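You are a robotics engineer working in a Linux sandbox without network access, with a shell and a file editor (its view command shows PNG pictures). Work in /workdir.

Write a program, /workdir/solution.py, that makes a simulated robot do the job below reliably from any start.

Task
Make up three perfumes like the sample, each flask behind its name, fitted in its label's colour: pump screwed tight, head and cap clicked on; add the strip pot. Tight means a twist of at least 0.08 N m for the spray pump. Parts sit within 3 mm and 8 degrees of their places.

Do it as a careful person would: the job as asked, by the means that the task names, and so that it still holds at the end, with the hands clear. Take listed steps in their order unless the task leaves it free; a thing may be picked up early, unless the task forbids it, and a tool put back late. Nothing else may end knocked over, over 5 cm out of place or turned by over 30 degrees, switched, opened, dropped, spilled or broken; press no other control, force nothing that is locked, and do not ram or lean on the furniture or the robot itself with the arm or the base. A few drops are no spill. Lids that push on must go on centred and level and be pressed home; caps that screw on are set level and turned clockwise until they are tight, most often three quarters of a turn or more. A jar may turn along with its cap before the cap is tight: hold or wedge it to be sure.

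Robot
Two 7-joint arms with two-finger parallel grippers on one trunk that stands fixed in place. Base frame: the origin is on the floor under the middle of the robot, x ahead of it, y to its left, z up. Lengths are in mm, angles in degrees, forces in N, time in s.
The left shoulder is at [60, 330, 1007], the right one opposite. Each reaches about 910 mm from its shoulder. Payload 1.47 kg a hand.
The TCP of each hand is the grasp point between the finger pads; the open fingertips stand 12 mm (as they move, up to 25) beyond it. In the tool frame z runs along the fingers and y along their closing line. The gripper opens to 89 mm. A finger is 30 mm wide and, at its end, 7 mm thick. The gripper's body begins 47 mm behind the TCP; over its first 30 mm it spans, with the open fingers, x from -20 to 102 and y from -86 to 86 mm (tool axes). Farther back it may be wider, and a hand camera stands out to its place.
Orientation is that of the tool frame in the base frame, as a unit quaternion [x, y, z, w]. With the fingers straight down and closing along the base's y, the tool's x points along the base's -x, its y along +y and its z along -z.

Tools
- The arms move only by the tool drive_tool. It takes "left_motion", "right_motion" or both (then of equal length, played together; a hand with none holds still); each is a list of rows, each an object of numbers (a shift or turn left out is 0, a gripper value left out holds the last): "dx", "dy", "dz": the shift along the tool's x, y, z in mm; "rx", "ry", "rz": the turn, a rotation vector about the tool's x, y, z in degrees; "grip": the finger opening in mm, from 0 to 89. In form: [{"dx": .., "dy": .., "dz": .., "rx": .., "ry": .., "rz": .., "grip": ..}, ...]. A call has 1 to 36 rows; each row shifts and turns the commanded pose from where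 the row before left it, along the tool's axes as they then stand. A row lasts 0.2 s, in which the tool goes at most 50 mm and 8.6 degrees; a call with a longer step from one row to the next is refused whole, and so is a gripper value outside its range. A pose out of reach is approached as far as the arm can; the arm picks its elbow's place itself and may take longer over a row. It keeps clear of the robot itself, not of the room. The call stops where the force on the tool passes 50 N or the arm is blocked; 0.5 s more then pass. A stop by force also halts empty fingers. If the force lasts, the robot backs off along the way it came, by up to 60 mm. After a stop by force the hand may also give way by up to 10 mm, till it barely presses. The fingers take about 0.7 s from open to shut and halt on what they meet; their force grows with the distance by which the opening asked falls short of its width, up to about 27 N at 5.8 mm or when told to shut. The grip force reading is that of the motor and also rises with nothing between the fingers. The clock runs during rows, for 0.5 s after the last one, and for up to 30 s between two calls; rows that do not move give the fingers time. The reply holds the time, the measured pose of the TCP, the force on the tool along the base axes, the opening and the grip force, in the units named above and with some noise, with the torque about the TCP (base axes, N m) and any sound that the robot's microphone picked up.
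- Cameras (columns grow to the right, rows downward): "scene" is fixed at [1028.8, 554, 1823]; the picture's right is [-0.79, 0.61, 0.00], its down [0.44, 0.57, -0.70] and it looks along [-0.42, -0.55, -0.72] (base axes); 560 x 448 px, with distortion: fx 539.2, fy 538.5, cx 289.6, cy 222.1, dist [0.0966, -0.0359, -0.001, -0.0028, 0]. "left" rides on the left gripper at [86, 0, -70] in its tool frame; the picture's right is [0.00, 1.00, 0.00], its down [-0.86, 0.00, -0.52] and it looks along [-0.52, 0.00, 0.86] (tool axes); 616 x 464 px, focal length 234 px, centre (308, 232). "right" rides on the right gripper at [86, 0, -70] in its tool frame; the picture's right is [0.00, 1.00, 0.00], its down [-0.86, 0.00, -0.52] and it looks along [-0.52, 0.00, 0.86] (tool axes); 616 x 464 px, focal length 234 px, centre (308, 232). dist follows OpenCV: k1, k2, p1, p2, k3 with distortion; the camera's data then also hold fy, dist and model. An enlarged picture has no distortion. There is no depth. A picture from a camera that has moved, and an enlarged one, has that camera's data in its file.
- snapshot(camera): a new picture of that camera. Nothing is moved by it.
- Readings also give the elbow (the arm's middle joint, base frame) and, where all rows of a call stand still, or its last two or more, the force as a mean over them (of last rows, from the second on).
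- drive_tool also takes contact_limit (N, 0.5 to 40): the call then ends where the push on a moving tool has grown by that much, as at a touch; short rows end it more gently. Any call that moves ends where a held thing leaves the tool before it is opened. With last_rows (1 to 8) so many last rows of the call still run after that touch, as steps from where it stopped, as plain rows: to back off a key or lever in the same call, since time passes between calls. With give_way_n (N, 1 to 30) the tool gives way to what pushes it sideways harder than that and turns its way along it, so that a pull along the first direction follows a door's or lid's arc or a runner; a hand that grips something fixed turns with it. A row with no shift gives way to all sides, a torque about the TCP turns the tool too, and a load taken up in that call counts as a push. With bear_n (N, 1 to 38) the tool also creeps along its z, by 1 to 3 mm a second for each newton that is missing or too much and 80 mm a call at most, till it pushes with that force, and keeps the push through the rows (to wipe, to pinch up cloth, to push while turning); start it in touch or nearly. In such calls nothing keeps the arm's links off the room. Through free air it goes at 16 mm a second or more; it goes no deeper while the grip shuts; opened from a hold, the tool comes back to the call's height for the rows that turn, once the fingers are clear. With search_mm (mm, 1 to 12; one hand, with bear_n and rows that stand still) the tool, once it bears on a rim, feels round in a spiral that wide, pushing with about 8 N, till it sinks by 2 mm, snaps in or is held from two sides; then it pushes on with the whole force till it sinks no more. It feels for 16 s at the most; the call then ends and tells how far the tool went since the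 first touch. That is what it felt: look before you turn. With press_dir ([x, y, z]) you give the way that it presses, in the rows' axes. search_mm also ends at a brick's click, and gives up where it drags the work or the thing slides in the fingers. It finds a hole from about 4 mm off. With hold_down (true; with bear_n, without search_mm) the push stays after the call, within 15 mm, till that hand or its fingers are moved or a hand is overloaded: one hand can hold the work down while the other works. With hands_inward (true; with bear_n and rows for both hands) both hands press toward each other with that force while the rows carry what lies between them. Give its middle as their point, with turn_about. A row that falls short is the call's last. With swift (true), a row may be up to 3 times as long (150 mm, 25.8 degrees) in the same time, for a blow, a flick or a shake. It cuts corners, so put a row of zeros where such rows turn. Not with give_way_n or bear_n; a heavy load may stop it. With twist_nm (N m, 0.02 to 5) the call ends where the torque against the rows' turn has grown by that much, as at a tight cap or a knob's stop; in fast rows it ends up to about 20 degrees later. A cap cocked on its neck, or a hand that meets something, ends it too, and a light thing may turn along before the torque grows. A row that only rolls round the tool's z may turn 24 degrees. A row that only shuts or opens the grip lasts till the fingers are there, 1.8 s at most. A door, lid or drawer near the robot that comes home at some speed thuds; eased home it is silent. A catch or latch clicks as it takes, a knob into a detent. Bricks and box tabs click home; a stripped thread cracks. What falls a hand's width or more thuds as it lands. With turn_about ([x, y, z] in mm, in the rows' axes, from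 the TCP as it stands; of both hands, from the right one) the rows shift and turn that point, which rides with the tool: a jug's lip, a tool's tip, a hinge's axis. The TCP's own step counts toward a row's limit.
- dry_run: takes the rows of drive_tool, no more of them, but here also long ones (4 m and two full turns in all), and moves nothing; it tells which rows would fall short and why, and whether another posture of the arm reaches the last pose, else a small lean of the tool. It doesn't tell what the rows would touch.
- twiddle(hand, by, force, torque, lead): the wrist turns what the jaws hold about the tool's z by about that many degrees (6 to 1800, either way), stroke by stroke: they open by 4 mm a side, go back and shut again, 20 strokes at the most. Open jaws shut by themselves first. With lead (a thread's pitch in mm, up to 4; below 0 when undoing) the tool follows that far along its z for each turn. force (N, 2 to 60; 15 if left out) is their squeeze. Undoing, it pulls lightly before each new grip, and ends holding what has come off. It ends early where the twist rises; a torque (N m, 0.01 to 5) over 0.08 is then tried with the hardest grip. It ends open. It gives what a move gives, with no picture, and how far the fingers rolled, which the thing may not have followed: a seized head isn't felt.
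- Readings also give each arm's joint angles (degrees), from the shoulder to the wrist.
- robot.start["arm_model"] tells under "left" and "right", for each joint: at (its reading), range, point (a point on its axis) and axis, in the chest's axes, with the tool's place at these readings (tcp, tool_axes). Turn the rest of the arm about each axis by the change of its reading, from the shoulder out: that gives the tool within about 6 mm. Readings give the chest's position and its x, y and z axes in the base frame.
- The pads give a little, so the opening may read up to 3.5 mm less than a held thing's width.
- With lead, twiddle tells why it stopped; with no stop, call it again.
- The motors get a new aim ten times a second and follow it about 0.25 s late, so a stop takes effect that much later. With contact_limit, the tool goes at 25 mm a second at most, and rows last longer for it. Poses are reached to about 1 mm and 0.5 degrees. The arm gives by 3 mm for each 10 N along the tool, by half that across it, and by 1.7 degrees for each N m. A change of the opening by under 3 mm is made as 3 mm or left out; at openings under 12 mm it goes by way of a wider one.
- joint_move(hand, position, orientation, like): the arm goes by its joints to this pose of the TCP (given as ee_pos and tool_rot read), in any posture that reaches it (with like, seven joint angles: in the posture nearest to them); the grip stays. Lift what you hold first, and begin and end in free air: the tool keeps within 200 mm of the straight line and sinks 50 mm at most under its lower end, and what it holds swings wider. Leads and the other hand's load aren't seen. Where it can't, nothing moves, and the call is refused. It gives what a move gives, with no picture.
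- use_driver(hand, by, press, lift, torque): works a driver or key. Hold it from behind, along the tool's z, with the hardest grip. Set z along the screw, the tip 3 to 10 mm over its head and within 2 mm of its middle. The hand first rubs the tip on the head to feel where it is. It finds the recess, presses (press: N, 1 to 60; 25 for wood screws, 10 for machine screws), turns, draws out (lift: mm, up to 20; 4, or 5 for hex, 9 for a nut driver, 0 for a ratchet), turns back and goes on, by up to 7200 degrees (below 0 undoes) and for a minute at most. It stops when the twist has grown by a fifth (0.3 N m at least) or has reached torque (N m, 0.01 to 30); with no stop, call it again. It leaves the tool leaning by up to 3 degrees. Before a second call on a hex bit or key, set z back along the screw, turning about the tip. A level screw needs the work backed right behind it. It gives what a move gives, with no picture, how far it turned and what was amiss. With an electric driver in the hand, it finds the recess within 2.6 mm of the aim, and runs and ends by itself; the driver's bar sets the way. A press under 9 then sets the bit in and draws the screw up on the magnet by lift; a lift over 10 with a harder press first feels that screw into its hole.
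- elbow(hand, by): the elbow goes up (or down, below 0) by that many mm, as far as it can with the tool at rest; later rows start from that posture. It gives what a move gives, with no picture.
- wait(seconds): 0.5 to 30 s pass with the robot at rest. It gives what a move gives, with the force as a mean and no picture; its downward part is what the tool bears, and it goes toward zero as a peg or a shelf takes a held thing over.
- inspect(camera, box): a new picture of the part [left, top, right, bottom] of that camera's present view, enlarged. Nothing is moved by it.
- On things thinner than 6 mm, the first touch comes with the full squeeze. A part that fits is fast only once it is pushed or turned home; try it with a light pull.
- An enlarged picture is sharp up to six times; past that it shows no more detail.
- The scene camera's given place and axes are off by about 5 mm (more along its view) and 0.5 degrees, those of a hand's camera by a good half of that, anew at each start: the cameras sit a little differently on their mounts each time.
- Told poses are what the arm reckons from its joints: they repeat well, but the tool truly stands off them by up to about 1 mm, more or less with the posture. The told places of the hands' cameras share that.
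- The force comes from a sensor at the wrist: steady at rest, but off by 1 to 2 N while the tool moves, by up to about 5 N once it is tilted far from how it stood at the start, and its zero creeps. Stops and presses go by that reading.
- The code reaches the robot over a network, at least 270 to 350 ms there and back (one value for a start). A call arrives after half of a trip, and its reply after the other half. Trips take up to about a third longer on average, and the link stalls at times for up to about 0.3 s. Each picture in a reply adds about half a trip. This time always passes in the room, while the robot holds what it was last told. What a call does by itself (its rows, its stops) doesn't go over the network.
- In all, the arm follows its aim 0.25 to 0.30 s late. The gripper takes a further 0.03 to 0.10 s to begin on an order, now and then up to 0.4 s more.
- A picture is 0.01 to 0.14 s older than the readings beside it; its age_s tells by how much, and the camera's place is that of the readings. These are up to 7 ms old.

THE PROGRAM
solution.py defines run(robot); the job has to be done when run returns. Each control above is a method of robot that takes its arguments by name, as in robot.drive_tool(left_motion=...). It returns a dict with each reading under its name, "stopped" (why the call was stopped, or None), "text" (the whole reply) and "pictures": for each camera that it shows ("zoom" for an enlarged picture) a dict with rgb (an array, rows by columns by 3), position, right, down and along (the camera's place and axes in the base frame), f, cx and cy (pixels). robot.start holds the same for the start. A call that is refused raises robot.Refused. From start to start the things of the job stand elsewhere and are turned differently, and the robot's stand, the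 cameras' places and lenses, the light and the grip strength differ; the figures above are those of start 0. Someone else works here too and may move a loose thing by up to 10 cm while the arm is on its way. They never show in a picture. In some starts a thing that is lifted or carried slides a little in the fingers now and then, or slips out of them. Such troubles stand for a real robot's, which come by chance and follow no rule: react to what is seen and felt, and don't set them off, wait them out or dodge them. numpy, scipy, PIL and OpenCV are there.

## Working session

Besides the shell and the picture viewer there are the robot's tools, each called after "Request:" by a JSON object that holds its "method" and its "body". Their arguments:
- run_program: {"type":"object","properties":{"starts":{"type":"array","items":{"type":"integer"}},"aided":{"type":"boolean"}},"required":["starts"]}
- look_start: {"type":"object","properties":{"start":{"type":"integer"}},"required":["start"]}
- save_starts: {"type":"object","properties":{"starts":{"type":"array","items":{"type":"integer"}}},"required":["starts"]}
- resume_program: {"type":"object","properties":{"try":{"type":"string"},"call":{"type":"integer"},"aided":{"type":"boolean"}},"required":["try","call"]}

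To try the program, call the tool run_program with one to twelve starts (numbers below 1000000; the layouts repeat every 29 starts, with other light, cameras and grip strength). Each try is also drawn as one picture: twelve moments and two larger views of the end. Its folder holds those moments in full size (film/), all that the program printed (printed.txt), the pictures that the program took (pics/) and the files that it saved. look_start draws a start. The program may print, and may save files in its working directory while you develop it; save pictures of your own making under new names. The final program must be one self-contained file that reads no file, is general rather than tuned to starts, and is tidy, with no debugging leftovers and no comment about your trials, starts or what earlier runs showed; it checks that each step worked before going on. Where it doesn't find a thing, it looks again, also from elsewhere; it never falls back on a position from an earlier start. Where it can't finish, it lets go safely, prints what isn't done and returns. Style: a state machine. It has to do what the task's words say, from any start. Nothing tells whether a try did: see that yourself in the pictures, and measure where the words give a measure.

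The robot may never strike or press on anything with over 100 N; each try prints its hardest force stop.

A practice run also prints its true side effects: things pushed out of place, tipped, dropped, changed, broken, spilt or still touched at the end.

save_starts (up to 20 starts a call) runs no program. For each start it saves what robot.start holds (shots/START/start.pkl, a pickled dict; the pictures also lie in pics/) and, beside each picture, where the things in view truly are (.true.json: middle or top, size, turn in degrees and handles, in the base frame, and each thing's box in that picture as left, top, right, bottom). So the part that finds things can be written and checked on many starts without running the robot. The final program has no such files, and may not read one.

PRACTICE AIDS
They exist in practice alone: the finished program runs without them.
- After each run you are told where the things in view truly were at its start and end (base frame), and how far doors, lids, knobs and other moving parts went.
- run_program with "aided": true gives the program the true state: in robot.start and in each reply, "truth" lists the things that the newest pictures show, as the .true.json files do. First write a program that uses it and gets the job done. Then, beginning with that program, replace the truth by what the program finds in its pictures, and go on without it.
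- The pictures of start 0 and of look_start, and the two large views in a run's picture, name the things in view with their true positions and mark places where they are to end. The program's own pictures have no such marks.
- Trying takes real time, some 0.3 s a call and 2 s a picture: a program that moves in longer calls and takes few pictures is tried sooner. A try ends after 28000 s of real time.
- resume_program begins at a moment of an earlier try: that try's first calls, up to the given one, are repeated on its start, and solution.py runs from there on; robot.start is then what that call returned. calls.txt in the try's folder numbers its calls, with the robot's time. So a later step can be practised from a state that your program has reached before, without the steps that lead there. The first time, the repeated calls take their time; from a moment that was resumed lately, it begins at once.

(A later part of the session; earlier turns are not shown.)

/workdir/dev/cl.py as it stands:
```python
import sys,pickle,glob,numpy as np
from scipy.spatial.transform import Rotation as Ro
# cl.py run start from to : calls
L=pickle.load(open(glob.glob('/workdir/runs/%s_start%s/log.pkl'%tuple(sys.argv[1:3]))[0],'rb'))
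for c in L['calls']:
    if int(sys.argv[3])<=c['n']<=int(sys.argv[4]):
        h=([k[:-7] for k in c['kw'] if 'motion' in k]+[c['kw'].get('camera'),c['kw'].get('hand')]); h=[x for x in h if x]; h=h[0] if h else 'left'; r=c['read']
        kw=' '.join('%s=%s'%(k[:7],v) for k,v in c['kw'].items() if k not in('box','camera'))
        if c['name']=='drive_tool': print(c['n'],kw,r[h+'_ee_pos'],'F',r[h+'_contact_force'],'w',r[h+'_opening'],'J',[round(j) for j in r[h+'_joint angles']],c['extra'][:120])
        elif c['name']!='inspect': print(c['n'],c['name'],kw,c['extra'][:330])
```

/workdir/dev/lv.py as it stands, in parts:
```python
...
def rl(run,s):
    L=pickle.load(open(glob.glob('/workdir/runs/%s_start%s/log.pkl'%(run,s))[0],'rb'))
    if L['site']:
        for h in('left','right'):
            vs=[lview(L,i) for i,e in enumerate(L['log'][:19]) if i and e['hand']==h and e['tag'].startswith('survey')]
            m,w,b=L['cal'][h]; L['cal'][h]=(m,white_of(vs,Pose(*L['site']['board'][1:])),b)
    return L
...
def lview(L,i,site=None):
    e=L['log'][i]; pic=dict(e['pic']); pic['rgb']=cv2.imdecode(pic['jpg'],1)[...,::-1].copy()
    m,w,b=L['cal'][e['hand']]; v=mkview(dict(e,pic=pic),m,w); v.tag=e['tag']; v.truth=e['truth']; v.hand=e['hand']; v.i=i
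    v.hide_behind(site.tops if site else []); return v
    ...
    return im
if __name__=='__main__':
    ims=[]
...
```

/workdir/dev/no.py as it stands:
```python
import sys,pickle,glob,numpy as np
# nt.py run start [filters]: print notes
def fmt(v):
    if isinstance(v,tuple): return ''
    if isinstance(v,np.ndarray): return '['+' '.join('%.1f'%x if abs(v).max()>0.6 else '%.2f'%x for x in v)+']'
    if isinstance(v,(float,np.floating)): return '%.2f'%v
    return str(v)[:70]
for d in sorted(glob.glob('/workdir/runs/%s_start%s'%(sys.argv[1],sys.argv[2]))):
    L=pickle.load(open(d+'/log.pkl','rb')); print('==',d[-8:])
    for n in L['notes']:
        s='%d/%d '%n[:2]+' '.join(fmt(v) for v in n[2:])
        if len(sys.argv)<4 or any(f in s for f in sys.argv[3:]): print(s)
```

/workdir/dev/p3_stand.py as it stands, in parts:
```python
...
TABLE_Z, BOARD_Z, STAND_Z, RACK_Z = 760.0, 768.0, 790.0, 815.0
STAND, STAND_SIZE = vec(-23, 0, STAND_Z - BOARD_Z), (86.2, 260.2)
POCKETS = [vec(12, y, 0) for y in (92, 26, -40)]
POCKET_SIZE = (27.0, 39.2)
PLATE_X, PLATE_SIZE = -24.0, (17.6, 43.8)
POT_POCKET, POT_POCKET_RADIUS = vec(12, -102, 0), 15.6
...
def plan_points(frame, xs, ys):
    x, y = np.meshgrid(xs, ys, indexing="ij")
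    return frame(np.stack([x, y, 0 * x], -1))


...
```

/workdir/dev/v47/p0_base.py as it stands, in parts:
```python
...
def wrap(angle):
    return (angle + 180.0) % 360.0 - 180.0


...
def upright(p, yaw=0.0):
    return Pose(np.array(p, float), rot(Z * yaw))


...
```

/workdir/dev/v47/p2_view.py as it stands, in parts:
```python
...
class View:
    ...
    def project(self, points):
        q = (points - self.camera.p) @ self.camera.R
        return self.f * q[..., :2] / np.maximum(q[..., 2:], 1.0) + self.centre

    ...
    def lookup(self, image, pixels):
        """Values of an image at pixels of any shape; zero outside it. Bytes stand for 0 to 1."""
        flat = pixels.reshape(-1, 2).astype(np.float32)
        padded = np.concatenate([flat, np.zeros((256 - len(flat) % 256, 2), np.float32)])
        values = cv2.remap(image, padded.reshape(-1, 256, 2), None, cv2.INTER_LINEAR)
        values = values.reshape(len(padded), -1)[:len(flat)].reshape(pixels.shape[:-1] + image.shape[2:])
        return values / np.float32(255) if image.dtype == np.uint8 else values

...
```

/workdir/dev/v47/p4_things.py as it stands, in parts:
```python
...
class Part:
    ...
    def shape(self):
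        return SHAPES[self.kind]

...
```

```bash
cd /workdir/dev; cat p2_view.py p4_things.py p5_site.py
```

```text
# ---------------------------------------------------------------- pictures

# Each paint is a stretch in log colour (red over green, yellow over blue) with a spread.
PAINTS = {"mat": ((-0.125, -0.27), (-0.09, -0.21), 0.018),
          "blue glass": ((-0.23, -0.25), (-0.12, -0.09), 0.018),
          "pink glass": ((0.30, 0.02), (0.55, 0.12), 0.035),
          "yellow glass": ((0.07, 0.36), (0.15, 0.62), 0.022),
          "green glass": ((-0.30, 0.02), (-0.10, 0.36), 0.040),
          "wood": ((0.10, 0.26), (0.19, 0.44), 0.022),
          "gold": ((0.14, 0.55), (0.42, 1.50), 0.035),
          "red": ((0.70, 0.32), (1.90, 0.80), 0.070),
          "pink": ((0.13, 0.04), (0.19, 0.06), 0.022),
          "grey": ((-0.02, -0.04), (0.02, 0.05), 0.025),
          "tinged": ((0.03, 0.02), (0.13, 0.22), 0.030)}
TONE_WEIGHTS = np.float32([1.0, 0.8, 0.3])


def fill_hull(image, pixels, value):
    if len(pixels):
        hull = cv2.convexHull(np.round(np.clip(pixels, -20000, 20000)).astype(np.int32))
        cv2.fillConvexPoly(image, hull, float(value))


class View:
    """A picture of a hand's camera with the place it was taken from."""

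    def __init__(self, picture, tcp, opening, mount, white):
        self.f, self.centre = picture["f"], vec(picture["cx"], picture["cy"]) - 0.5
        axes = np.array([picture["right"], picture["down"], picture["along"]], float).T
        self.told = Pose(np.array(picture["position"], float), Rotation.from_matrix(axes).as_matrix())
        self.tool = Pose(tcp.p, Rotation.from_matrix(axes @ CAMERA.R.T).as_matrix())
        self.opening, self.white = opening, white
        self.smooth = cv2.GaussianBlur(picture["rgb"].astype(np.float32), (0, 0), 0.8)
        self.sight = None
        self.remount(mount)

    def remount(self, mount):
        """Corrects the told place by a shift and a turn in the camera's axes."""
        self.camera = self.told @ Pose(mount[:3], rot(mount[3:]))

    def project(self, points):
        q = (points - self.camera.p) @ self.camera.R
        return self.f * q[..., :2] / np.maximum(q[..., 2:], 1.0) + self.centre

    def scale(self, point):
        """Pixels to the mm at that point."""
        return self.f / max((point - self.camera.p) @ self.camera.R[:, 2], 1.0)

    def lookup(self, image, pixels):
        """Values of an image at pixels of any shape; zero outside it. Bytes stand for 0 to 1."""
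        flat = pixels.reshape(-1, 2).astype(np.float32)
        padded = np.concatenate([flat, np.zeros((256 - len(flat) % 256, 2), np.float32)])
        values = cv2.remap(image, padded.reshape(-1, 256, 2), None, cv2.INTER_LINEAR)
        values = values.reshape(len(padded), -1)[:len(flat)].reshape(pixels.shape[:-1] + image.shape[2:])
        return values / np.float32(255) if image.dtype == np.uint8 else values

    @cached_property
    def free(self):
        """An image that is set where the fingers are not in the way."""
        mask = np.full(self.smooth.shape[:2], 255, np.uint8)
        fingers, knuckles, body = hand_boxes(self.opening)
        for box in fingers + knuckles + body[:1]:
            fill_hull(mask, self.project(self.tool(corners_of(box))), 0)
        return cv2.erode(mask, np.ones((7, 7)), borderValue=0)

    def hide_behind(self, tops, bodies=()):
        """Notes for each pixel how far below the camera it sees, past level faces and convex bodies."""
        self.sight = np.full(self.free.shape, 2000, np.float32)
        for top in sorted(tops, key=lambda corners: corners[0, 2]):
            fill_hull(self.sight, self.project(top), self.camera.p[2] - top[0, 2])
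        for corners in bodies:
            fill_hull(self.sight, self.project(corners[self.camera.inverse()(corners)[:, 2] > 5]), 0)
        self.sight *= self.free > 0

    def shows(self, pixels, heights):
        return self.lookup(self.sight, pixels) > self.camera.p[2] - heights - 2.5

    @cached_property
    def tones(self):
        """The picture as log colour: red over green, yellow over blue, and brightness. Glare stays white."""
        mix = np.float32([[1, 0.5, 1 / 3], [-1, 0.5, 1 / 3], [0, -1, 1 / 3]])
        white = np.float32(self.white)
        return np.log(np.minimum(self.smooth / white, 250 / white.max()) + 0.02) @ mix

    @cached_property
    def paints(self):
        """For each paint, an image of how likely each pixel is of it."""
        hue, light = self.tones[..., :2], self.tones[..., 2]
        grain = (0.006 * np.exp(-light)) ** 2
        likely = {}
        for name, (start, end, spread) in PAINTS.items():
            offset, run = hue - np.float32(start), np.float32(end) - np.float32(start)
            offset -= np.clip(offset @ run / (run @ run), 0, 1)[..., None] * run
            likely[name] = (1 + (offset ** 2).sum(2) / (spread ** 2 + grain) / 6) ** -4
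        # Glossy black takes a warm tinge from the light and from wood nearby.
        tinged = 3 * likely.pop("tinged") * np.clip((-1.1 - light) / 0.3, 0, 1)
        total = sum(likely.values()) + 0.001
        paints = {name: image / total for name, image in likely.items()}
        paints["gold"], paints["yellow glass"] = (
            paints["gold"] + 0.7 * paints["yellow glass"],
            paints["yellow glass"] + 0.6 * (paints["gold"] + paints["wood"]))
        paints["black"] = (likely["grey"] * np.clip((-0.55 - light) / 0.5, 0, 1) + tinged) / (total + tinged)
        paints["white"] = paints["grey"] * np.clip((light + 1.35) / 0.5, 0, 1)
        return {name: cv2.convertScaleAbs(image, alpha=255) for name, image in paints.items()}

    def across(self, points, tangents):
        """The pixels of points on an anticlockwise outline, and its outward normals."""
        pixels = self.project(points)
        return pixels, unit(self.project(points + 0.1 * tangents) - pixels)[:, ::-1] * [-1, 1]

    def nearest_edges(self, pixels, normals, reach, paint=None):
        """The strongest edge within reach along each normal (with the paint behind it), and if any."""
        offsets = np.arange(-reach - 1.5, reach + 1.51, 0.5)
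        lines = pixels[:, None] + normals[:, None] * offsets[:, None]
        along = normals[:, None, ::-1] * [1, -1]

        def profile(image, shift=0.0):
            return np.mean([self.lookup(image, lines + shift * normals[:, None] + k * along)
                            for k in (-1.5, 0, 1.5)], 0)

        values = profile(self.smooth) / 120 if paint is None else profile(self.tones) * TONE_WEIGHTS
        slope = np.linalg.norm(values[:, 4:] - values[:, :-4], axis=2)
        merit = slope
        if paint is not None:
            inner, outer = (profile(self.paints[paint], shift)[:, 2:-2] for shift in (-3, 3))
            merit = np.minimum(slope, 0.1 + 0.2 * slope) * (inner + 0.1) * (1.3 - outer)
        peaks = (slope[:, 1:-1] >= slope[:, :-2]) & (slope[:, 1:-1] >= slope[:, 2:])
        best = (merit[:, 1:-1] * peaks).argmax(1) + 1
        left, peak, right = (slope[np.arange(len(best)), best + k] for k in (-1, 0, 1))
        shift = offsets[best + 2] + np.clip((left - right) / np.minimum(left - 2 * peak + right, -1e-6) / 4, -.5, .5)
        edges = pixels + normals * shift[:, None]
        found = peaks.any(1) & (peak > (0.1 if paint is None else 0.025))
        for end in (0, -1):
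            found &= self.lookup(self.free, lines[:, end]) > 0.99
        return edges, found


# ---------------------------------------------------------------- the parts

@dataclass
class Piece:
    """A convex piece of a part. Its paint is "own" for the part's colour, or None if hard to see."""
    paint: str
    radius: float
    corners: np.ndarray


def turned(paint, *profile):
    """A round piece from the (height, radius) points of its profile."""
    rings = [circle(Z * z, radius, 28 if radius > 5 else 10)[0] for z, radius in profile]
    return Piece(paint, max(radius for _, radius in profile), np.vstack(rings))


def rounded_block(half, radius):
    ball = unit(np.array([p for p in itertools.product((-1, 0, 1), repeat=3) if any(p)], float))
    inner = corners_of([radius - half, half - radius])
    corners = [c + radius * b for c in inner for b in ball if (b * c >= 0).all()]
    return Piece("own", half.min(), np.array(corners))


@dataclass
class Shape:
    """A kind of part, about the middle of the body that it is held by, with z along its axis."""
    half: np.ndarray
    pieces: list
    round: bool = True

    @cached_property
    def corners(self):
        return np.vstack([piece.corners for piece in self.pieces])


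SHAPES = {
    "flask": Shape(vec(13, 19, 26), [rounded_block(vec(13, 19, 26), 3.0),
                                     turned(None, (26, 7.4), (37, 7.4))], round=False),
    "pump": Shape(vec(10.7, 10.7, 7), [turned("own", (-7, 10.7), (6.3, 10.7), (7, 10)),
                                       turned("own", (7, 6), (10.3, 5.8)),
                                       turned("white", (10.3, 2), (17, 2)),
                                       turned("white", (-7, 3.8), (-13, 3.8), (-17, 1.5)),
                                       turned("white", (-17, 1.5), (-50, 1.5))]),
    "head": Shape(vec(6.9, 6.9, 6), [turned("own", (-6, 6.9), (5.3, 6.9), (6, 6.2))]),
    "cap": Shape(vec(14.4, 14.4, 18), [turned("own", (-18, 14.4), (16.8, 14.4), (18, 13.2))]),
    "pot": Shape(vec(15, 15, 25), [turned("own", (-25, 14), (-24, 15), (25, 15)),
                                   turned("white", (25, 6.8), (58, 7.8))]),
    "sample": Shape(vec(13, 19, 26), [rounded_block(vec(13, 19, 26), 3.0),
                                      turned(None, (26, 14.4), (63, 14.4))], round=False)}
LYING = rot(Y * 90)


@dataclass(eq=False)
class Part:
    """A thing of the job. Hints tell where it may be, decoys where it is not, misses how a hand failed."""
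    kind: str
    paint: str
    name: str
    pose: Pose = None
    hints: list = field(default_factory=list)
    decoys: list = field(default_factory=list)
    misses: list = field(default_factory=list)

    @property
    def shape(self):
        return SHAPES[self.kind]

    @property
    def standing(self):
        return abs(self.pose.R[2, 2]) > 0.7

    @property
    def bodies(self):
        """The corners of each piece where it is now."""
        return [self.pose(piece.corners) for piece in self.shape.pieces]

    def paint_of(self, piece):
        return self.paint if piece.paint == "own" else piece.paint

    def mirrors(self, pose):
        """Glossy sides that stand upright mirror the ground; then only the top face is distinct."""
        return self.paint in ("black", "gold") and abs(pose.R[2, 2]) > 0.9

    def outline(self, view, pose, spacing, top_only=False):
        """For each piece, the points and tangents (own frame) of its outline against the background."""
        hulls = []
        for piece in self.shape.pieces:
            corners = piece.corners
            if top_only and piece.paint == "own":
                rise = corners[:, 2] * np.sign(pose.R[2, 2])
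                corners = corners[rise > rise.max() - 1.5]
            pixels = view.project(pose(corners))
            order = cv2.convexHull(pixels.astype(np.float32), clockwise=True, returnPoints=False)[:, 0]
            order = np.append(order, order[0])
            hulls.append((piece, corners[order], pixels[order]))
        scale, outlines = view.scale(pose.p), []
        for piece, ring, pixels in hulls:
            run = np.r_[0, np.cumsum(np.linalg.norm(np.diff(pixels, axis=0), axis=1))]
            marks = np.arange(0.5 * spacing * scale, run[-1], spacing * scale)
            side = np.searchsorted(run, marks) - 1
            tangents = ring[side + 1] - ring[side]
            points = ring[side] + tangents * ((marks - run[side]) / (run[side + 1] - run[side]))[:, None]
            spots, bare = view.project(pose(points)), np.ones(len(points), bool)
            for other, _, polygon in hulls:
                behind = top_only and other.corners[:, 2].max() < piece.corners[:, 2].min()
                if other is not piece and not behind:
                    normals = unit(np.diff(polygon, axis=0))[:, ::-1] * [-1, 1]
                    bare &= (spots @ normals.T - (polygon[:-1] * normals).sum(1)).max(1) > 0.8 * scale
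            if piece.paint and bare.any():
                outlines.append((piece, points[bare], unit(tangents[bare])))
        return outlines

    def in_sight(self, view, pose):
        """The share of the part's body that nothing known hides."""
        points = pose(self.shape.pieces[0].corners)
        return view.shows(view.project(points), points[:, 2] + 2).mean()

    def likeness(self, views, pose, shifts=np.zeros((1, 3)), slack=1.0):
        """How well the pictures show this part at the pose, from 0 to 1, for each shift of it."""
        spacing = self.shape.half[0] / 5 * max(1.0, slack / 1.5)
        views = [view for view in views if view.lookup(view.free, view.project(pose.p + shifts)).any()]
        scores = []
        for top_only in {False, self.mirrors(pose)}:
            sums = {"own": np.zeros((2, len(shifts))), "white": np.zeros((2, len(shifts)))}
            for view in views:
                for piece, points, tangents in self.outline(view, pose, spacing, top_only):
                    merit, seen = self.support(view, piece, pose, points, tangents, shifts, slack)
                    sums[piece.paint] += np.array([(merit * seen).sum(1), seen.sum(1)]) * spacing
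            (own, length), (white, white_length) = sums.values()
            scores.append(own / np.maximum(length, 5 * self.shape.half[0])
                          * (0.6 + 0.4 * (white + 30) / (white_length + 30)))
        return np.max(scores, 0)

    def support(self, view, piece, pose, points, tangents, shifts, slack):
        """For each shift and outline point: how like the piece's edge it looks, and if it is in sight."""
        scale = view.scale(pose.p)
        pixels, normals = view.across(pose(points), tangents @ pose.R.T)
        pixels = pixels + (view.project(pose.p + shifts) - view.project(pose.p))[:, None]
        gap, radius = max(slack * scale, 2.0), piece.radius * scale
        depths = (-0.8 * radius, -0.45 * radius, -min(gap, radius), gap, gap + 2.5 * scale)
        probes = np.stack([pixels + normals * depth for depth in depths])
        paint = view.lookup(view.paints[self.paint_of(piece)], probes)
        inside, outside = 0.65 * paint[:3].max(0) + 0.35 * paint[:3].mean(0), paint[3:].mean(0)
        tones = view.lookup(view.tones, probes[2:4])
        step = np.linalg.norm((tones[0] - tones[1]) * TONE_WEIGHTS, axis=2)
        edge = np.minimum(np.maximum(step / 0.15, 1.3 * (paint[2] - paint[3])), 1)
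        if self.paint == "pink":
            # The pot may lie on a cloth of a deeper pink, and its white strips on the white table.
            paler = np.clip((tones[1, ..., 0] - tones[0, ..., 0]) / 0.035, 0, 1)
            edge, outside = np.maximum(edge, paler), outside * (1 - paler) * (piece.paint == "own")
        merit = np.sqrt(inside) * (0.1 + 0.9 * edge) * (1 - 0.8 * outside)
        return merit, view.shows(probes[3], pose(points)[:, 2] + shifts[:, 2:] + 2)

    def fitted(self, views, pose, spread, reaches, axes=np.eye(3)):
        """The pose nearby at which the part's outline lies on the pictures' edges."""
        def edges_of(view, at):
            outline = self.outline(view, at, self.shape.half[0] / 9, self.mirrors(at))
            return [(self.paint_of(piece), points, tangents) for piece, points, tangents in outline]
        return fit_edges(views, pose, edges_of, spread, reaches, axes)

    def base_likeness(self, views, pose, end):
        """How much an end looks like the lower one; one that is out of sight gets a middling value.

        The lower end of a head or a cap is hollow and looks uneven; that of a flask has no neck.
        """
        half, standing = self.shape.half, bool(abs(pose.R[2, 2]) > 0.7)
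        if self.kind == "flask":
            neck = pose(circle(Z * end * (half[2] + 6), 3)[0])
            return 1 - np.mean([view.lookup(view.paints[self.paint], view.project(neck)) for view in views])
        facing = [end * unit(view.camera.p - pose(Z * end * half[2])) @ pose.R[:, 2] for view in views]
        if max(facing) < 0.25:
            return 0.13 if standing else 0.3
        view, shares = views[np.argmax(facing)], (0.1, 0.3, 0.5, 0.72) + (0.8,) * standing
        rings = np.vstack([circle(Z * end * half[2], share * half[0])[0] for share in shares])
        return view.lookup(view.tones, view.project(pose(rings)))[:, 2].std()

    def right_way_round(self, views, pose):
        """The pose, or the same end for end, as the pictures show it."""
        if self.kind in ("head", "cap") or self.kind == "flask" and abs(pose.R[2, 2]) < 0.7:
            top, bottom = (self.base_likeness(views, pose, end) for end in (1, -1))
            note("ends", self, top, bottom)
            if top > bottom:
                return pose @ Pose(np.zeros(3), rot(X * 180))
        return pose

# ---------------------------------------------------------------- the work place

class Site:
    """What stands where: the board with its rack, the stand, and the parts."""

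    def __init__(self, stand, board):
        self.stand, self.board, self.parts = stand, board, []
        self.corner = np.round(board.p[:2]) - (450, 750)
        self.tops = [frame(corners_of([(*(-vec(*size) / 2), 0), (*(vec(*size) / 2), 0)])[::2] + centre)
                     for frame, centre, size in ((board, 0, BOARD_SIZE), (board, PLINTH, PLINTH_SIZE),
                                                 (stand, 0, STAND_SIZE), (board, RACK, RACK_SIZE))]
        self.ground = np.full((900, 1500), TABLE_Z, np.float32)
        for top in self.tops:
            self.build(self.ground, top)
        self.clutter = np.full_like(self.ground, TABLE_Z)

    def note_clutter(self, views):
        """Takes all beside and behind the board for tall, unless the views show bare table there."""
        points = plan_points(Pose(vec(*self.corner, TABLE_Z)), *(np.arange(0, n, 3.0) for n in self.ground.shape))
        white = [view.lookup(view.paints["white"] & view.free, view.project(points)) for view in views]
        local = self.board.inverse()(points)
        beside = (local[..., 0] > BOARD_SIZE[0] / 2 + 8) | (abs(local[..., 1]) > BOARD_SIZE[1] / 2 + 8)
        unknown = beside & (np.max(white, 0) < 0.6) & (local[..., 0] > -BOARD_SIZE[0] / 2)
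        unknown = cv2.morphologyEx(unknown.astype(np.uint8), cv2.MORPH_OPEN, np.ones((3, 3)))
        unknown = cv2.dilate(unknown, np.ones((7, 7))).repeat(3, 0).repeat(3, 1)
        self.clutter = np.float32(TABLE_Z) + np.float32(110) * unknown

    def build(self, heights, corners):
        """Raises a height map to the top of a convex body."""
        cells = corners[:, :2] - self.corner
        low = np.clip(np.floor(cells.min(0)).astype(int) - 1, 0, np.array(heights.shape) - 2)
        high = np.maximum(np.ceil(cells.max(0)).astype(int) + 2, low + 1)
        window = heights[low[0]:high[0], low[1]:high[1]]
        body = np.zeros_like(window)
        fill_hull(body, (cells - low)[:, ::-1], corners[:, 2].max())
        np.maximum(window, body, out=window)

    def height(self, heights, points):
        """A height map's values under the points."""
        i = np.clip((points[..., 0] - (self.corner[0] - 0.5)).astype(np.int32), 0, heights.shape[0] - 1)
        j = np.clip((points[..., 1] - (self.corner[1] - 0.5)).astype(np.int32), 0, heights.shape[1] - 1)
        return heights[i, j]

    # -- finding parts

    def stances(self, part):
        """The ways that a part can rest: its axes, its middle's height, and the turn that repeats it."""
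        half = part.shape.half
        if not part.shape.round:
            return [(np.eye(3), half[2], 180), (LYING, half[0], 180), (rot(X * 90), half[1], 180)]
        return [(np.eye(3), half[2], 1), (LYING, half[0], 180 if part.kind in ("head", "cap") else 360)]

    def candidates(self, part, views):
        """Rough poses (with their likeness) on and around the board, best first."""
        radius, found = part.shape.half[0], []
        step = max(2.0, radius / 4.5)
        grid = plan_points(self.board.shifted(-BOARD_Z * Z), np.arange(-160, 260, step), np.arange(-470, 470, step))
        ground = self.height(self.ground, grid)
        for axes, lift, period in self.stances(part):
            points = grid + Z * (ground + lift)[..., None]
            pixels = [view.project(points) for view in views]
            seen = np.array([view.shows(p, points[..., 2] + 8) for view, p in zip(views, pixels)])
            paint = np.array([cv2.blur(view.lookup(view.paints[part.paint], p), (7, 7))
                              for view, p in zip(views, pixels)])
            likely = (np.minimum(paint, 0.5) * seen).sum(0) > 0.3 * np.maximum(seen.sum(0), 1)
            if part.kind == "pump":
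                likely &= (ground > RACK_Z - 5) == (period == 1)
            points = points[likely]
            tiles = np.unique(np.floor(points[:, :2] / 45), axis=0, return_inverse=True)[1].ravel()
            for tile in range(tiles.max(initial=-1) + 1):
                spots = points[tiles == tile]
                middle = spots.mean(0)
                poses = [Pose(middle, rot(Z * yaw) @ axes) for yaw in range(0, period, 15)]
                scores = np.array([part.likeness(views, pose, spots - middle, 2.5) for pose in poses])
                k, n = np.unravel_index(scores.argmax(), scores.shape)
                found.append((scores[k, n], Pose(spots[n], poses[k].R)))
        return sorted(found, key=lambda item: -item[0])

    def settle(self, part, views, pose):
        """The exact pose and likeness of a part that rests near this pose."""
        if abs(pose.R[2, 2]) < 0.7 or not part.shape.round:
            shifts = plan_points(Pose(np.zeros(3)), *[np.arange(-4.5, 5, 1.5)] * 2).reshape(-1, 3)
            poses = [Pose(pose.p, rot(Z * yaw) @ pose.R) for yaw in range(-16, 17, 4)]
            scores = np.array([part.likeness(views, p, shifts, 1.5) for p in poses])
            k, n = np.unravel_index(scores.argmax(), scores.shape)
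            pose = poses[k].shifted(shifts[n])
        pose = part.fitted(views, pose, vec(8, 8, 0.2, 0.2, 0.2, 10), (3, 2, 1))
        return part.likeness(views, pose)[0], pose

    def stance_at(self, part, views, pose):
        """Of this pose and the other ways to rest at its place, the one whose outline fits most sharply."""
        foot = vec(*pose.p[:2], self.height(self.ground, pose.p))
        others = [Pose(foot + Z * lift, rot(Z * yaw) @ axes)
                  for axes, lift, period in self.stances(part) for yaw in range(0, period, 30)]
        poses = [self.settle(part, views, rough)[1] for rough in [pose] + others]
        return max(poses, key=lambda exact: part.likeness(views, exact, slack=0.4)[0])

    def astray(self, point):
        """How unlikely a place is for a part, by its distance from the board."""
        outside = abs(self.board.inverse()(point)[:2]) - vec(*BOARD_SIZE) / 2
        return np.clip(outside.max() / 300, 0, 0.25)

    def search(self, parts, views):
        """Looks for these parts; each gets its best place that no other has, or None."""
        for view in views:
            view.hide_behind(self.tops)
        offers = []
        for part in parts:
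            rough = [(score, pose) for score, pose in self.candidates(part, views)
                     if all(np.linalg.norm(pose.p - decoy) > 12 for decoy in part.decoys)]
            poses = [pose for score, pose in rough[:6] if score > 0.7 * rough[0][0]]
            offers += [(*self.settle(part, views, pose), part) for pose in part.hints + poses]
            part.pose = None
        for score, pose, part in sorted(offers, key=lambda offer: self.astray(offer[1].p) - offer[0]):
            taken = any(np.linalg.norm(other.pose.p - pose.p) < 0.8 * (other.shape.half[0] + part.shape.half[0])
                        for other in self.parts if other.pose and (other.paint != part.paint or not other.hints))
            if score > 0.5 and not taken and part.pose is None:
                part.pose = pose
        for part in parts:
            if part.pose is None:
                part.decoys = []
        note("offers", [(part.name, round(score, 2), pose.p.round().tolist(), round(pose.R[2, 2], 1), pose is part.pose) for score, pose, part in offers])
```

```bash
cd /workdir/dev; cat lv.py; cat > t45.py <<'EOF'
from lv import *
import multiprocessing as mp
def scores(view):
    x, y = np.meshgrid(np.arange(-54, 55, 2.0), np.arange(-142, 143, 2.0), indexing="ij")
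    def within(centre, size):
        return (abs(x - centre[0]) < size[0] / 2) & (abs(y - centre[1]) < size[1] / 2)
    pattern = within((0, 0), STAND_SIZE).astype(np.float32)
    for p in POCKETS:
        pattern[within(p, POCKET_SIZE) | within((PLATE_X, p[1]), PLATE_SIZE)] = 0.25
    pattern[np.hypot(x - POT_POCKET[0], y - POT_POCKET[1]) < POT_POCKET_RADIUS] = 0.25
    grey = view.smooth.mean(2); out=[]
    for yaw in range(-180, 180, 3):
        frame = upright([view.camera.p[0], view.camera.p[1], STAND_Z], yaw)
        grid = plan_points(frame, np.arange(-350, 350, 2.0), np.arange(-450, 450, 2.0))
        px=view.project(grid)
        match = cv2.matchTemplate(view.lookup(grey, px), pattern, cv2.TM_CCOEFF_NORMED)
        free = cv2.matchTemplate(view.lookup(view.free, px), np.ones_like(pattern)/pattern.size, cv2.TM_CCORR)
        match = match*(free>0.9)
        i, j = np.unravel_index(match.argmax(), match.shape)
        out.append((round(float(match[i,j]),2),yaw,grid[i + x.shape[0] // 2, j + x.shape[1] // 2][:2].round().tolist(),round(float(free[i,j]),2)))
    out.sort(reverse=True); b=out[0]
    o=[q for q in out if abs(wrap(q[1]-b[1]))>25 or np.hypot(*np.subtract(q[2],b[2]))>30][0]
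    return b,o
def one(d):
    run,s=d.split('/')[-1].split('_start'); L=rl(run,s)
    return (run,s)+scores(lview(L,0))
if __name__=='__main__':
    R=mp.Pool(6).map(one,sorted(glob.glob('/workdir/runs/03[456]_start*')))
    for r in sorted(R,key=lambda r:r[2][0])[:8]: print(r)
    print(max(r[3][0] for r in R), min(r[2][0]-r[3][0] for r in R))
    L=rl('036',260)
    for i in range(43,51): print(i,scores(lview(L,i)))
EOF
python3 t45.py
```

```text
from off import *
# helpers for executor logs
def rl(run,s):
    L=pickle.load(open(glob.glob('/workdir/runs/%s_start%s/log.pkl'%(run,s))[0],'rb'))
    if L['site']:
        for h in('left','right'):
            vs=[lview(L,i) for i,e in enumerate(L['log'][:19]) if i and e['hand']==h and e['tag'].startswith('survey')]
            m,w,b=L['cal'][h]; L['cal'][h]=(m,white_of(vs,Pose(*L['site']['board'][1:])),b)
    return L
def lsite(L):
    s=L['site']; site=Site(Pose(*s['stand'][1:]),Pose(*s['board'][1:])); return site
def lview(L,i,site=None):
    e=L['log'][i]; pic=dict(e['pic']); pic['rgb']=cv2.imdecode(pic['jpg'],1)[...,::-1].copy()
    m,w,b=L['cal'][e['hand']]; v=mkview(dict(e,pic=pic),m,w); v.tag=e['tag']; v.truth=e['truth']; v.hand=e['hand']; v.i=i
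    v.hide_behind(site.tops if site else []); return v
def lpart(L,name):
    k,p,n,_=[q for q in L['site']['parts'] if q[2]==name][0]; return Part(k,p,n)
def label(im,t): return cv2.putText(np.ascontiguousarray(im),t,(4,18),0,0.6,(255,255,0),2)
def dots(im,v,part,pose,col=(0,255,0),top=False):
    for piece,pts,t in part.outline(v,pose,0.8,top):
        for q in v.project(pose(pts)): cv2.circle(im,(int(q[0]+.5),int(q[1]+.5)),1,col,-1)
    return im
if __name__=='__main__':
    ims=[]
    for a in sys.argv[3:]:
        r,s,sel=a.split(':'); L=rl(r,s)
        for i in sel.split(','):
            v=lview(L,int(i)); ims.append(label(np.clip(v.rgb*1.25,0,255).astype(np.uint8),'%s/%s %s'%(s,i,v.tag)))
    sheet(ims,int(sys.argv[1]),float(sys.argv[2]))
('034', '225', (0.79, 0, [692.0, -49.0], 1.0), (0.5, -180, [632.0, 403.0], 0.95))
('035', '40', (0.79, 0, [691.0, -50.0], 1.0), (0.52, -180, [631.0, 398.0], 0.95))
('034', '240', (0.82, 0, [642.0, -0.0], 1.0), (0.5, -180, [640.0, -0.0], 1.0))
('034', '243', (0.82, 0, [691.0, -50.0], 1.0), (0.53, -180, [631.0, 396.0], 0.95))
('036', '254', (0.82, 0, [693.0, -50.0], 1.0), (0.52, -180, [631.0, 398.0], 0.94))
('035', '37', (0.83, 0, [643.0, -0.0], 1.0), (0.48, -180, [641.0, -0.0], 1.0))
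('036', '257', (0.83, 0, [642.0, 1.0], 1.0), (0.48, -180, [642.0, -1.0], 1.0))
('034', '227', (0.84, 0, [642.0, 0.0], 1.0), (0.53, -180, [642.0, 0.0], 1.0))
0.53 0.27
43 ((0.45, -84, [627.0, -299.0], 0.92), (0.44, 96, [627.0, -299.0], 0.92))
44 ((0.46, -87, [628.0, -310.0], 0.97), (0.45, 93, [628.0, -310.0], 0.97))
45 ((0.5, 93, [616.0, -302.0], 0.95), (0.5, -87, [616.0, -302.0], 0.95))
46 ((0.41, 87, [742.0, -307.0], 0.94), (0.39, -90, [743.0, -300.0], 0.94))
47 ((0.4, 60, [625.0, -6.0], 0.93), (0.39, -180, [789.0, 54.0], 0.91))
48 ((0.41, 87, [629.0, 485.0], 0.9), (0.41, -87, [630.0, 484.0], 0.9))
49 ((0.52, 93, [613.0, 414.0], 0.9), (0.51, -87, [613.0, 414.0], 0.9))
50 ((0.4, 3, [827.0, 243.0], 0.9), (0.38, -177, [827.0, 237.0], 0.9))
```

```bash
cd /workdir/dev; python3 lv.py 3 0.7 036:260:0,43,47,49,50,46; python3 no.py 036 260 | sed -n 1,60p | cut -c1-190
```

```text
== start260
32/9 calibrated 5 4 0.65
61/18 calibrated 5 4 0.65
61/18 offers [('yellow glass flask', np.float64(0.93), [617.0, 239.0, 794.0], np.fl
61/18 colours [0.8 0.2 0.0 0.0 1.0 0.0 0.0 0.1 0.9]
61/18 colours [1.0 0.0 0.0 0.0 1.0 0.0 0.0 0.0 1.0]
66/19 look pink glass flask 1.00 [-0.38 -0.41 0.03] 
69/19 plan pink glass flask 0 l0.0 0/18>0/30 w38
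70/20 there pink glass flask 0.85 [0.10 -0.52 -0.07] 1.00 
72/21 there pink glass flask 0.78 [0.4 -1.1 -0.0] 0.80 
73/21 grip pink glass flask 38.00 38.00
77/21 set pink glass flask 0 [0.0 0.4 -0.9]
80/22 check pink glass flask 0.79 [0.1 -0.2 -2.1]
83/22 swing left [5.8 16.7 -0.8 88.7 0.3 74.4 4.9] [-0.10 0.00 -0.10]
86/23 look blue glass flask 0.97 [0.5 0.6 0.0] 
89/23 plan blue glass flask 0 l0.3 10/-13>9/27 w38
90/24 there blue glass flask 0.87 [-0.49 -0.52 0.05] 1.00 
92/25 there blue glass flask 0.88 [-0.36 -0.13 0.02] 0.84 
93/25 grip blue glass flask 38.00 38.00
97/25 set blue glass flask 0 [-0.35 0.31 0.06]
100/26 check blue glass flask 0.86 [-0.8 -0.2 0.0]
103/27 look yellow glass flask 0.97 [0.17 0.31 0.05] 
106/27 plan yellow glass flask 0 l0.2 0/24>0/19 w38
107/28 there yellow glass flask 0.92 [-0.19 -0.05 -0.02] 1.00 
109/29 there yellow glass flask 0.93 [-0.28 -0.32 0.07] 0.82 
110/29 grip yellow glass flask 38.00 38.00
114/29 set yellow glass flask 0 [-0.34 -0.19 -0.08]
117/30 check yellow glass flask 0.86 [-1.1 -0.7 -0.3]
122/31 look gold pump 0.93 [0.7 0.3 0.0] 
125/31 plan gold pump 0 r5.0 20/32>20/-45 w21
126/32 there gold pump 0.96 [-0.09 0.20 -0.00] 1.00 
128/33 there gold pump 0.94 [-0.25 0.54 -0.01] 1.00 
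129/33 grip gold pump 21.70 21.40
133/33 set gold pump 0 [0.0 0.3 4.3]
137/33 press 4.00 False
137/33 nudged gold pump 0.19
148/33 stroke gold pump 149.92 149.92 None [0.07 -0.02 0.04] [0.9 3.0 0.1]
152/33 stroke gold pump 150.16 300.08 None [0.08 -0.11 0.02] [0.5 1.1 -0.2]
156/33 stroke gold pump 150.00 450.08 None [-0.13 0.12 0.03] [-0.2 0.8 2.3]
160/33 stroke gold pump 150.00 600.08 None [-0.05 0.13 0.04] [-0.40 -0.10 -0.30]
164/33 stroke gold pump 149.84 749.92 None [-0.01 0.09 0.03] [0.00 0.20 -0.30]
168/33 stroke gold pump 149.68 899.60 None [-0.03 0.13 0.04] [-1.2 0.2 4.1]
172/33 stroke gold pump 149.60 1049.19 None [-0.09 0.04 0.02] [1.4 0.7 0.0]
176/33 stroke gold pump 29.98 1079.17 stopped in row 5 (left hand): the torque grew by the amount asked; the [-0.02 0.09 0.00] [0.40 -0.20 -0.20]
180/33 stroke gold pump 6.26 1085.43 stopped in row 3 (left hand): the torque grew by the amount asked; the [0.01 0.08 -0.11] [0.00 -0.10 0.20]
189/34 look black pump 0.94 [0.23 -0.03 -0.01] 
194/34 plan black pump 0 l4.3 10/-11>9/-53 w21
195/35 there black pump 0.94 [0.2 -1.1 0.0] 1.00 
197/36 there black pump 0.74 [-0.04 -0.37 0.00] 1.00 
198/36 grip black pump 21.30 21.40
202/36 set black pump 0 [-0.0 0.1 46.1]
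205/36 set black pump 1 [-0.4 -0.4 -0.6]
213/36 stroke black pump 149.92 149.92 None [-0.04 0.19 0.00] [0.60 0.30 -0.20]
217/36 stroke black pump 149.84 299.76 None [-0.01 0.15 0.01] [0.30 0.40 -0.40]
221/36 stroke black pump 149.84 449.59 None [0.05 0.12 -0.01] [-0.50 0.40 0.00]
225/36 stroke black pump 149.84 599.43 None [0.09 0.20 0.01] [-1.5 1.0 0.3]
229/36 stroke black pump 149.92 749.35 None [-0.04 0.09 0.01] [0.30 0.40 -0.10]
233/36 stroke black pump 149.67 899.03 None [-0.06 0.12 0.02] [0.30 0.00 -0.40]
237/36 stroke black pump 150.16 1049.19 None [-0.10 -0.01 0.01] [-0.20 0.50 0.10]
241/36 stroke black pump 33.07 1082.25 stopped in row 5 (left hand): the torque grew by the amount asked; the [-0.01 0.07 0.01] [0.30 -0.50 -0.30]
```

View /workdir/v/m.png

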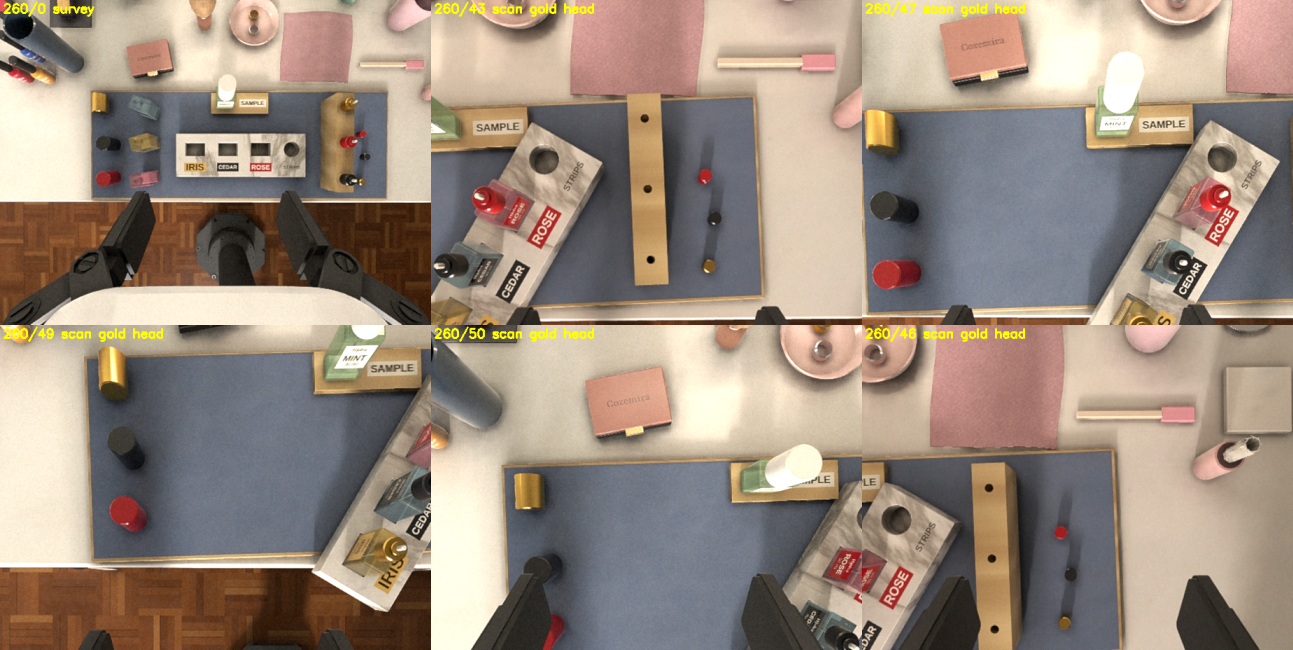

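```bash
cd /workdir/dev; python3 no.py 036 260 | sed -n 61,100p | cut -c1-170; ls /workdir/runs/036_start260; cat /workdir/runs/036_start260/printed.txt | head -20 | cut -c1-200
```

```text
245/36 stroke black pump 9.95 1092.20 stopped in row 3 (left hand): the torque grew by the amount asked; the [-0.07 0.05 -0.05] [0.10 0.30 -0.10]
252/37 look red pump 0.98 [-0.29 -0.46 -0.00] 
255/37 plan red pump 0 r3.4 0/86>0/-31 w21
256/38 there red pump 0.86 [0.08 0.34 -0.02] 1.00 
258/39 there red pump 0.82 [0.37 0.17 -0.03] 1.00 
259/39 grip red pump 21.30 21.40
263/39 set red pump 0 [0.6 -0.1 2.2]
265/39 press -0.90 False
265/39 nudged red pump -0.51
275/39 stroke red pump 149.95 149.95 None [-0.20 0.10 0.03] [0.9 -1.5 1.1]
279/39 stroke red pump 149.95 299.91 None [-0.08 0.06 0.03] [0.50 0.00 0.00]
283/39 stroke red pump 149.86 449.77 None [-0.10 0.03 0.03] [0.50 0.30 0.10]
287/39 stroke red pump 149.95 599.72 None [-0.05 0.01 0.02] [0.20 -0.30 0.10]
291/39 stroke red pump 149.70 749.43 None [-0.13 0.00 0.01] [0.50 0.10 0.20]
295/39 stroke red pump 149.70 899.13 None [-0.05 -0.03 0.02] [0.9 -0.1 0.0]
299/39 stroke red pump 150.21 1049.33 None [-0.03 -0.04 0.03] [-0.1 0.5 3.4]
303/39 stroke red pump 37.55 1086.88 stopped in row 6 (left hand): the torque grew by the amount asked; the [-0.03 0.03 0.01] [1.0 -0.5 0.6]
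307/39 stroke red pump 15.35 1102.23 stopped in row 4 (left hand): the torque grew by the amount asked; the [-0.09 0.01 -0.05] [1.4 -1.2 -0.1]
321/42 look gold head 0.08 [3.9 1.9 0.0] 
347/50 offers [('gold head', np.float64(0.99), [554.0, -196.0, 774.0], np.float64(1.
347/50 scan [('gold head', ([554.0, -196.0, 774.0], np.True_)), ('gold cap', ([698
352/51 look black head 0.99 [-0.01 -0.00 -0.01] 
352/51 ends black head 0.03 0.13
355/51 plan black head 0 r3.9 10/-77>9/-38 w13
356/52 there black head 0.99 [0.10 0.16 -0.01] 1.00 
358/53 there black head 0.98 [0.00 0.06 -0.01] 1.00 
359/53 grip black head 13.70 13.80
363/53 set black head 0 [1.2 -1.0 -18.7]
363/53 TROUBLE SET the black head does not go to its place
366/53 TROUBLE RECOVER the right hand was stopped: stopped in row 13 (right hand): the held t
394/61 offers [('gold head', np.float64(0.97), [554.0, -195.0, 774.0], np.float64(1.
394/61 scan [('gold head', ([554.0, -195.0, 774.0], np.True_)), ('gold cap', ([698
397/62 look blue glass flask 0.04 [0.7 -3.7 -0.0] 
423/70 offers [('gold head', np.float64(0.98), [554.0, -195.0, 774.0], np.float64(1.
423/70 scan [('gold head', ([554.0, -195.0, 774.0], np.True_)), ('gold cap', ([699
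449/78 offers [('gold head', np.float64(0.99), [554.0, -196.0, 774.0], np.float64(1.
449/78 scan [('gold head', ([554.0, -196.0, 774.0], np.True_)), ('gold cap', ([697
475/86 offers [('gold head', np.float64(0.97), [554.0, -195.0, 774.0], np.float64(1.
475/86 scan [('gold head', ([554.0, -195.0, 774.0], np.True_)), ('gold cap', ([699
480/87 look blue glass flask 0.00 [3.0 -4.5 -0.0] 
calls.txt
film
film.png
log.pkl
pics
printed.txt
solution.py
look: the gold head is not where it was seen
[363] set: the black head does not go to its place
[366] recover: the right hand was stopped: stopped in row 13 (right hand): the held thing left the tool; the commanded pose is now the measured one
look: the blue glass flask is not where it was seen
look: the blue glass flask is not where it was seen
look: the blue glass flask is not where it was seen
look: the blue glass flask is not where it was seen
look: the blue glass flask is not where it was seen
[736] push: the red head is not on its flask
[783] set: the gold head does not go to its place
look: the yellow glass flask is not where it was seen
plan: there is no way to take the yellow glass flask now
plan: there is no way to take the yellow glass flask now
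plan: there is no way to take the yellow glass flask now
plan: there is no way to take the yellow glass flask now
plan: there is no way to take the yellow glass flask now
plan: there is no way to take the yellow glass flask now
plan: there is no way to take the yellow glass flask now
plan: there is no way to take the yellow glass flask now
plan: there is no way to take the yellow glass flask now
```

```bash
cd /workdir/dev; python3 cl.py 036 260 305 323 | cut -c1-230; python3 - <<'EOF'
from lv import *
L=rl('036',260)
for i in (39,40,41,42,43):
    e=L['log'][i]; print(i,e['n'],e['tag'],e['hand'])
    for t in e['truth'] or []:
        n=t.get('name','')
        if 'stand' in n or 'board' in n or 'tray' in n or 'head' in n: print('   ',n,t.get('middle') or t.get('top'),t.get('turn'))
EOF
python3 lv.py 4 0.6 036:260:39,40,41,42
```

```text
305 left_mo=6 [605.6, 8.8, 856.1] F [0.3, -0.5, 0.6] w 29.6 J [35, 38, -6, 82, 5, 60, 73] 
306 left_mo=1 [606.4, 7.0, 857.5] F [2.0, -3.0, 1.7] w 21.7 J [35, 38, -6, 82, 4, 60, 73] 
307 left_mo=19 twist_n=0.15 [606.4, 7.8, 856.7] F [1.4, -1.2, -0.1] w 21.3 J [33, 38, -3, 83, 2, 59, 59] stopped in row 4 (left hand): the torque grew by the amount asked; the commanded pose is now the measured one
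308 left_mo=1 [606.8, 8.4, 856.2] F [0.3, -0.4, 0.0] w 29.6 J [33, 38, -3, 83, 2, 59, 59] 
309 left_mo=2 [606.2, 8.6, 884.0] F [0.0, 0.0, -0.2] w 29.6 J [33, 36, -3, 81, 2, 63, 59] 
310 dry_run left_mo=3 every row is in reach
311 left_mo=21 [337.2, 469.4, 1080.6] F [0.2, 0.0, 0.0] w 29.6 J [13, -38, -27, 127, -16, 88, -8] 
312 left_mo=1 [340.6, 469.9, 1080.5] F [-0.1, 0.1, 0.5] w 29.6 J [13, -38, -27, 127, -16, 88, -8] 
313 dry_run right_m=3 every row is in reach
314 right_m=14 [484.7, -189.0, 904.2] F [0.1, -0.2, 0.0] w 29.6 J [36, -8, -15, 142, -27, 33, 58] 
316 dry_run right_m=4 every row is in reach
317 right_m=12 [418.8, -152.2, 865.3] F [0.4, -0.3, -0.3] w 29.6 J [47, -5, -20, 140, -3, 44, -47] 
319 dry_run right_m=4 every row is in reach
320 right_m=12 [519.3, -323.2, 871.8] F [0.2, -0.2, -0.2] w 29.6 J [31, 6, -30, 127, 4, 48, 13] 
322 dry_run right_m=3 every row is in reach
323 right_m=9 [523.5, -125.5, 964.3] F [0.2, 0.2, -0.6] w 88.2 J [44, -8, -17, 136, -36, 28, 55] 
39 258 pick red pump right
    spray head None None
    spray head None None
    spray head None None
    craft board None None
    perfume stand None None
40 315 look gold head right
    spray head None None
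    spray head None None
    spray head None None
    perfume stand None None
    craft board None None
41 318 look gold head right
    spray head None None
    spray head None None
    spray head None None
    perfume stand None None
    craft board None None
42 321 look gold head right
    spray head None None
    spray head None None
    spray head None None
43 324 scan gold head right
    spray head None None
    spray head None None
    spray head None None
    perfume stand None None
    craft board None None
```

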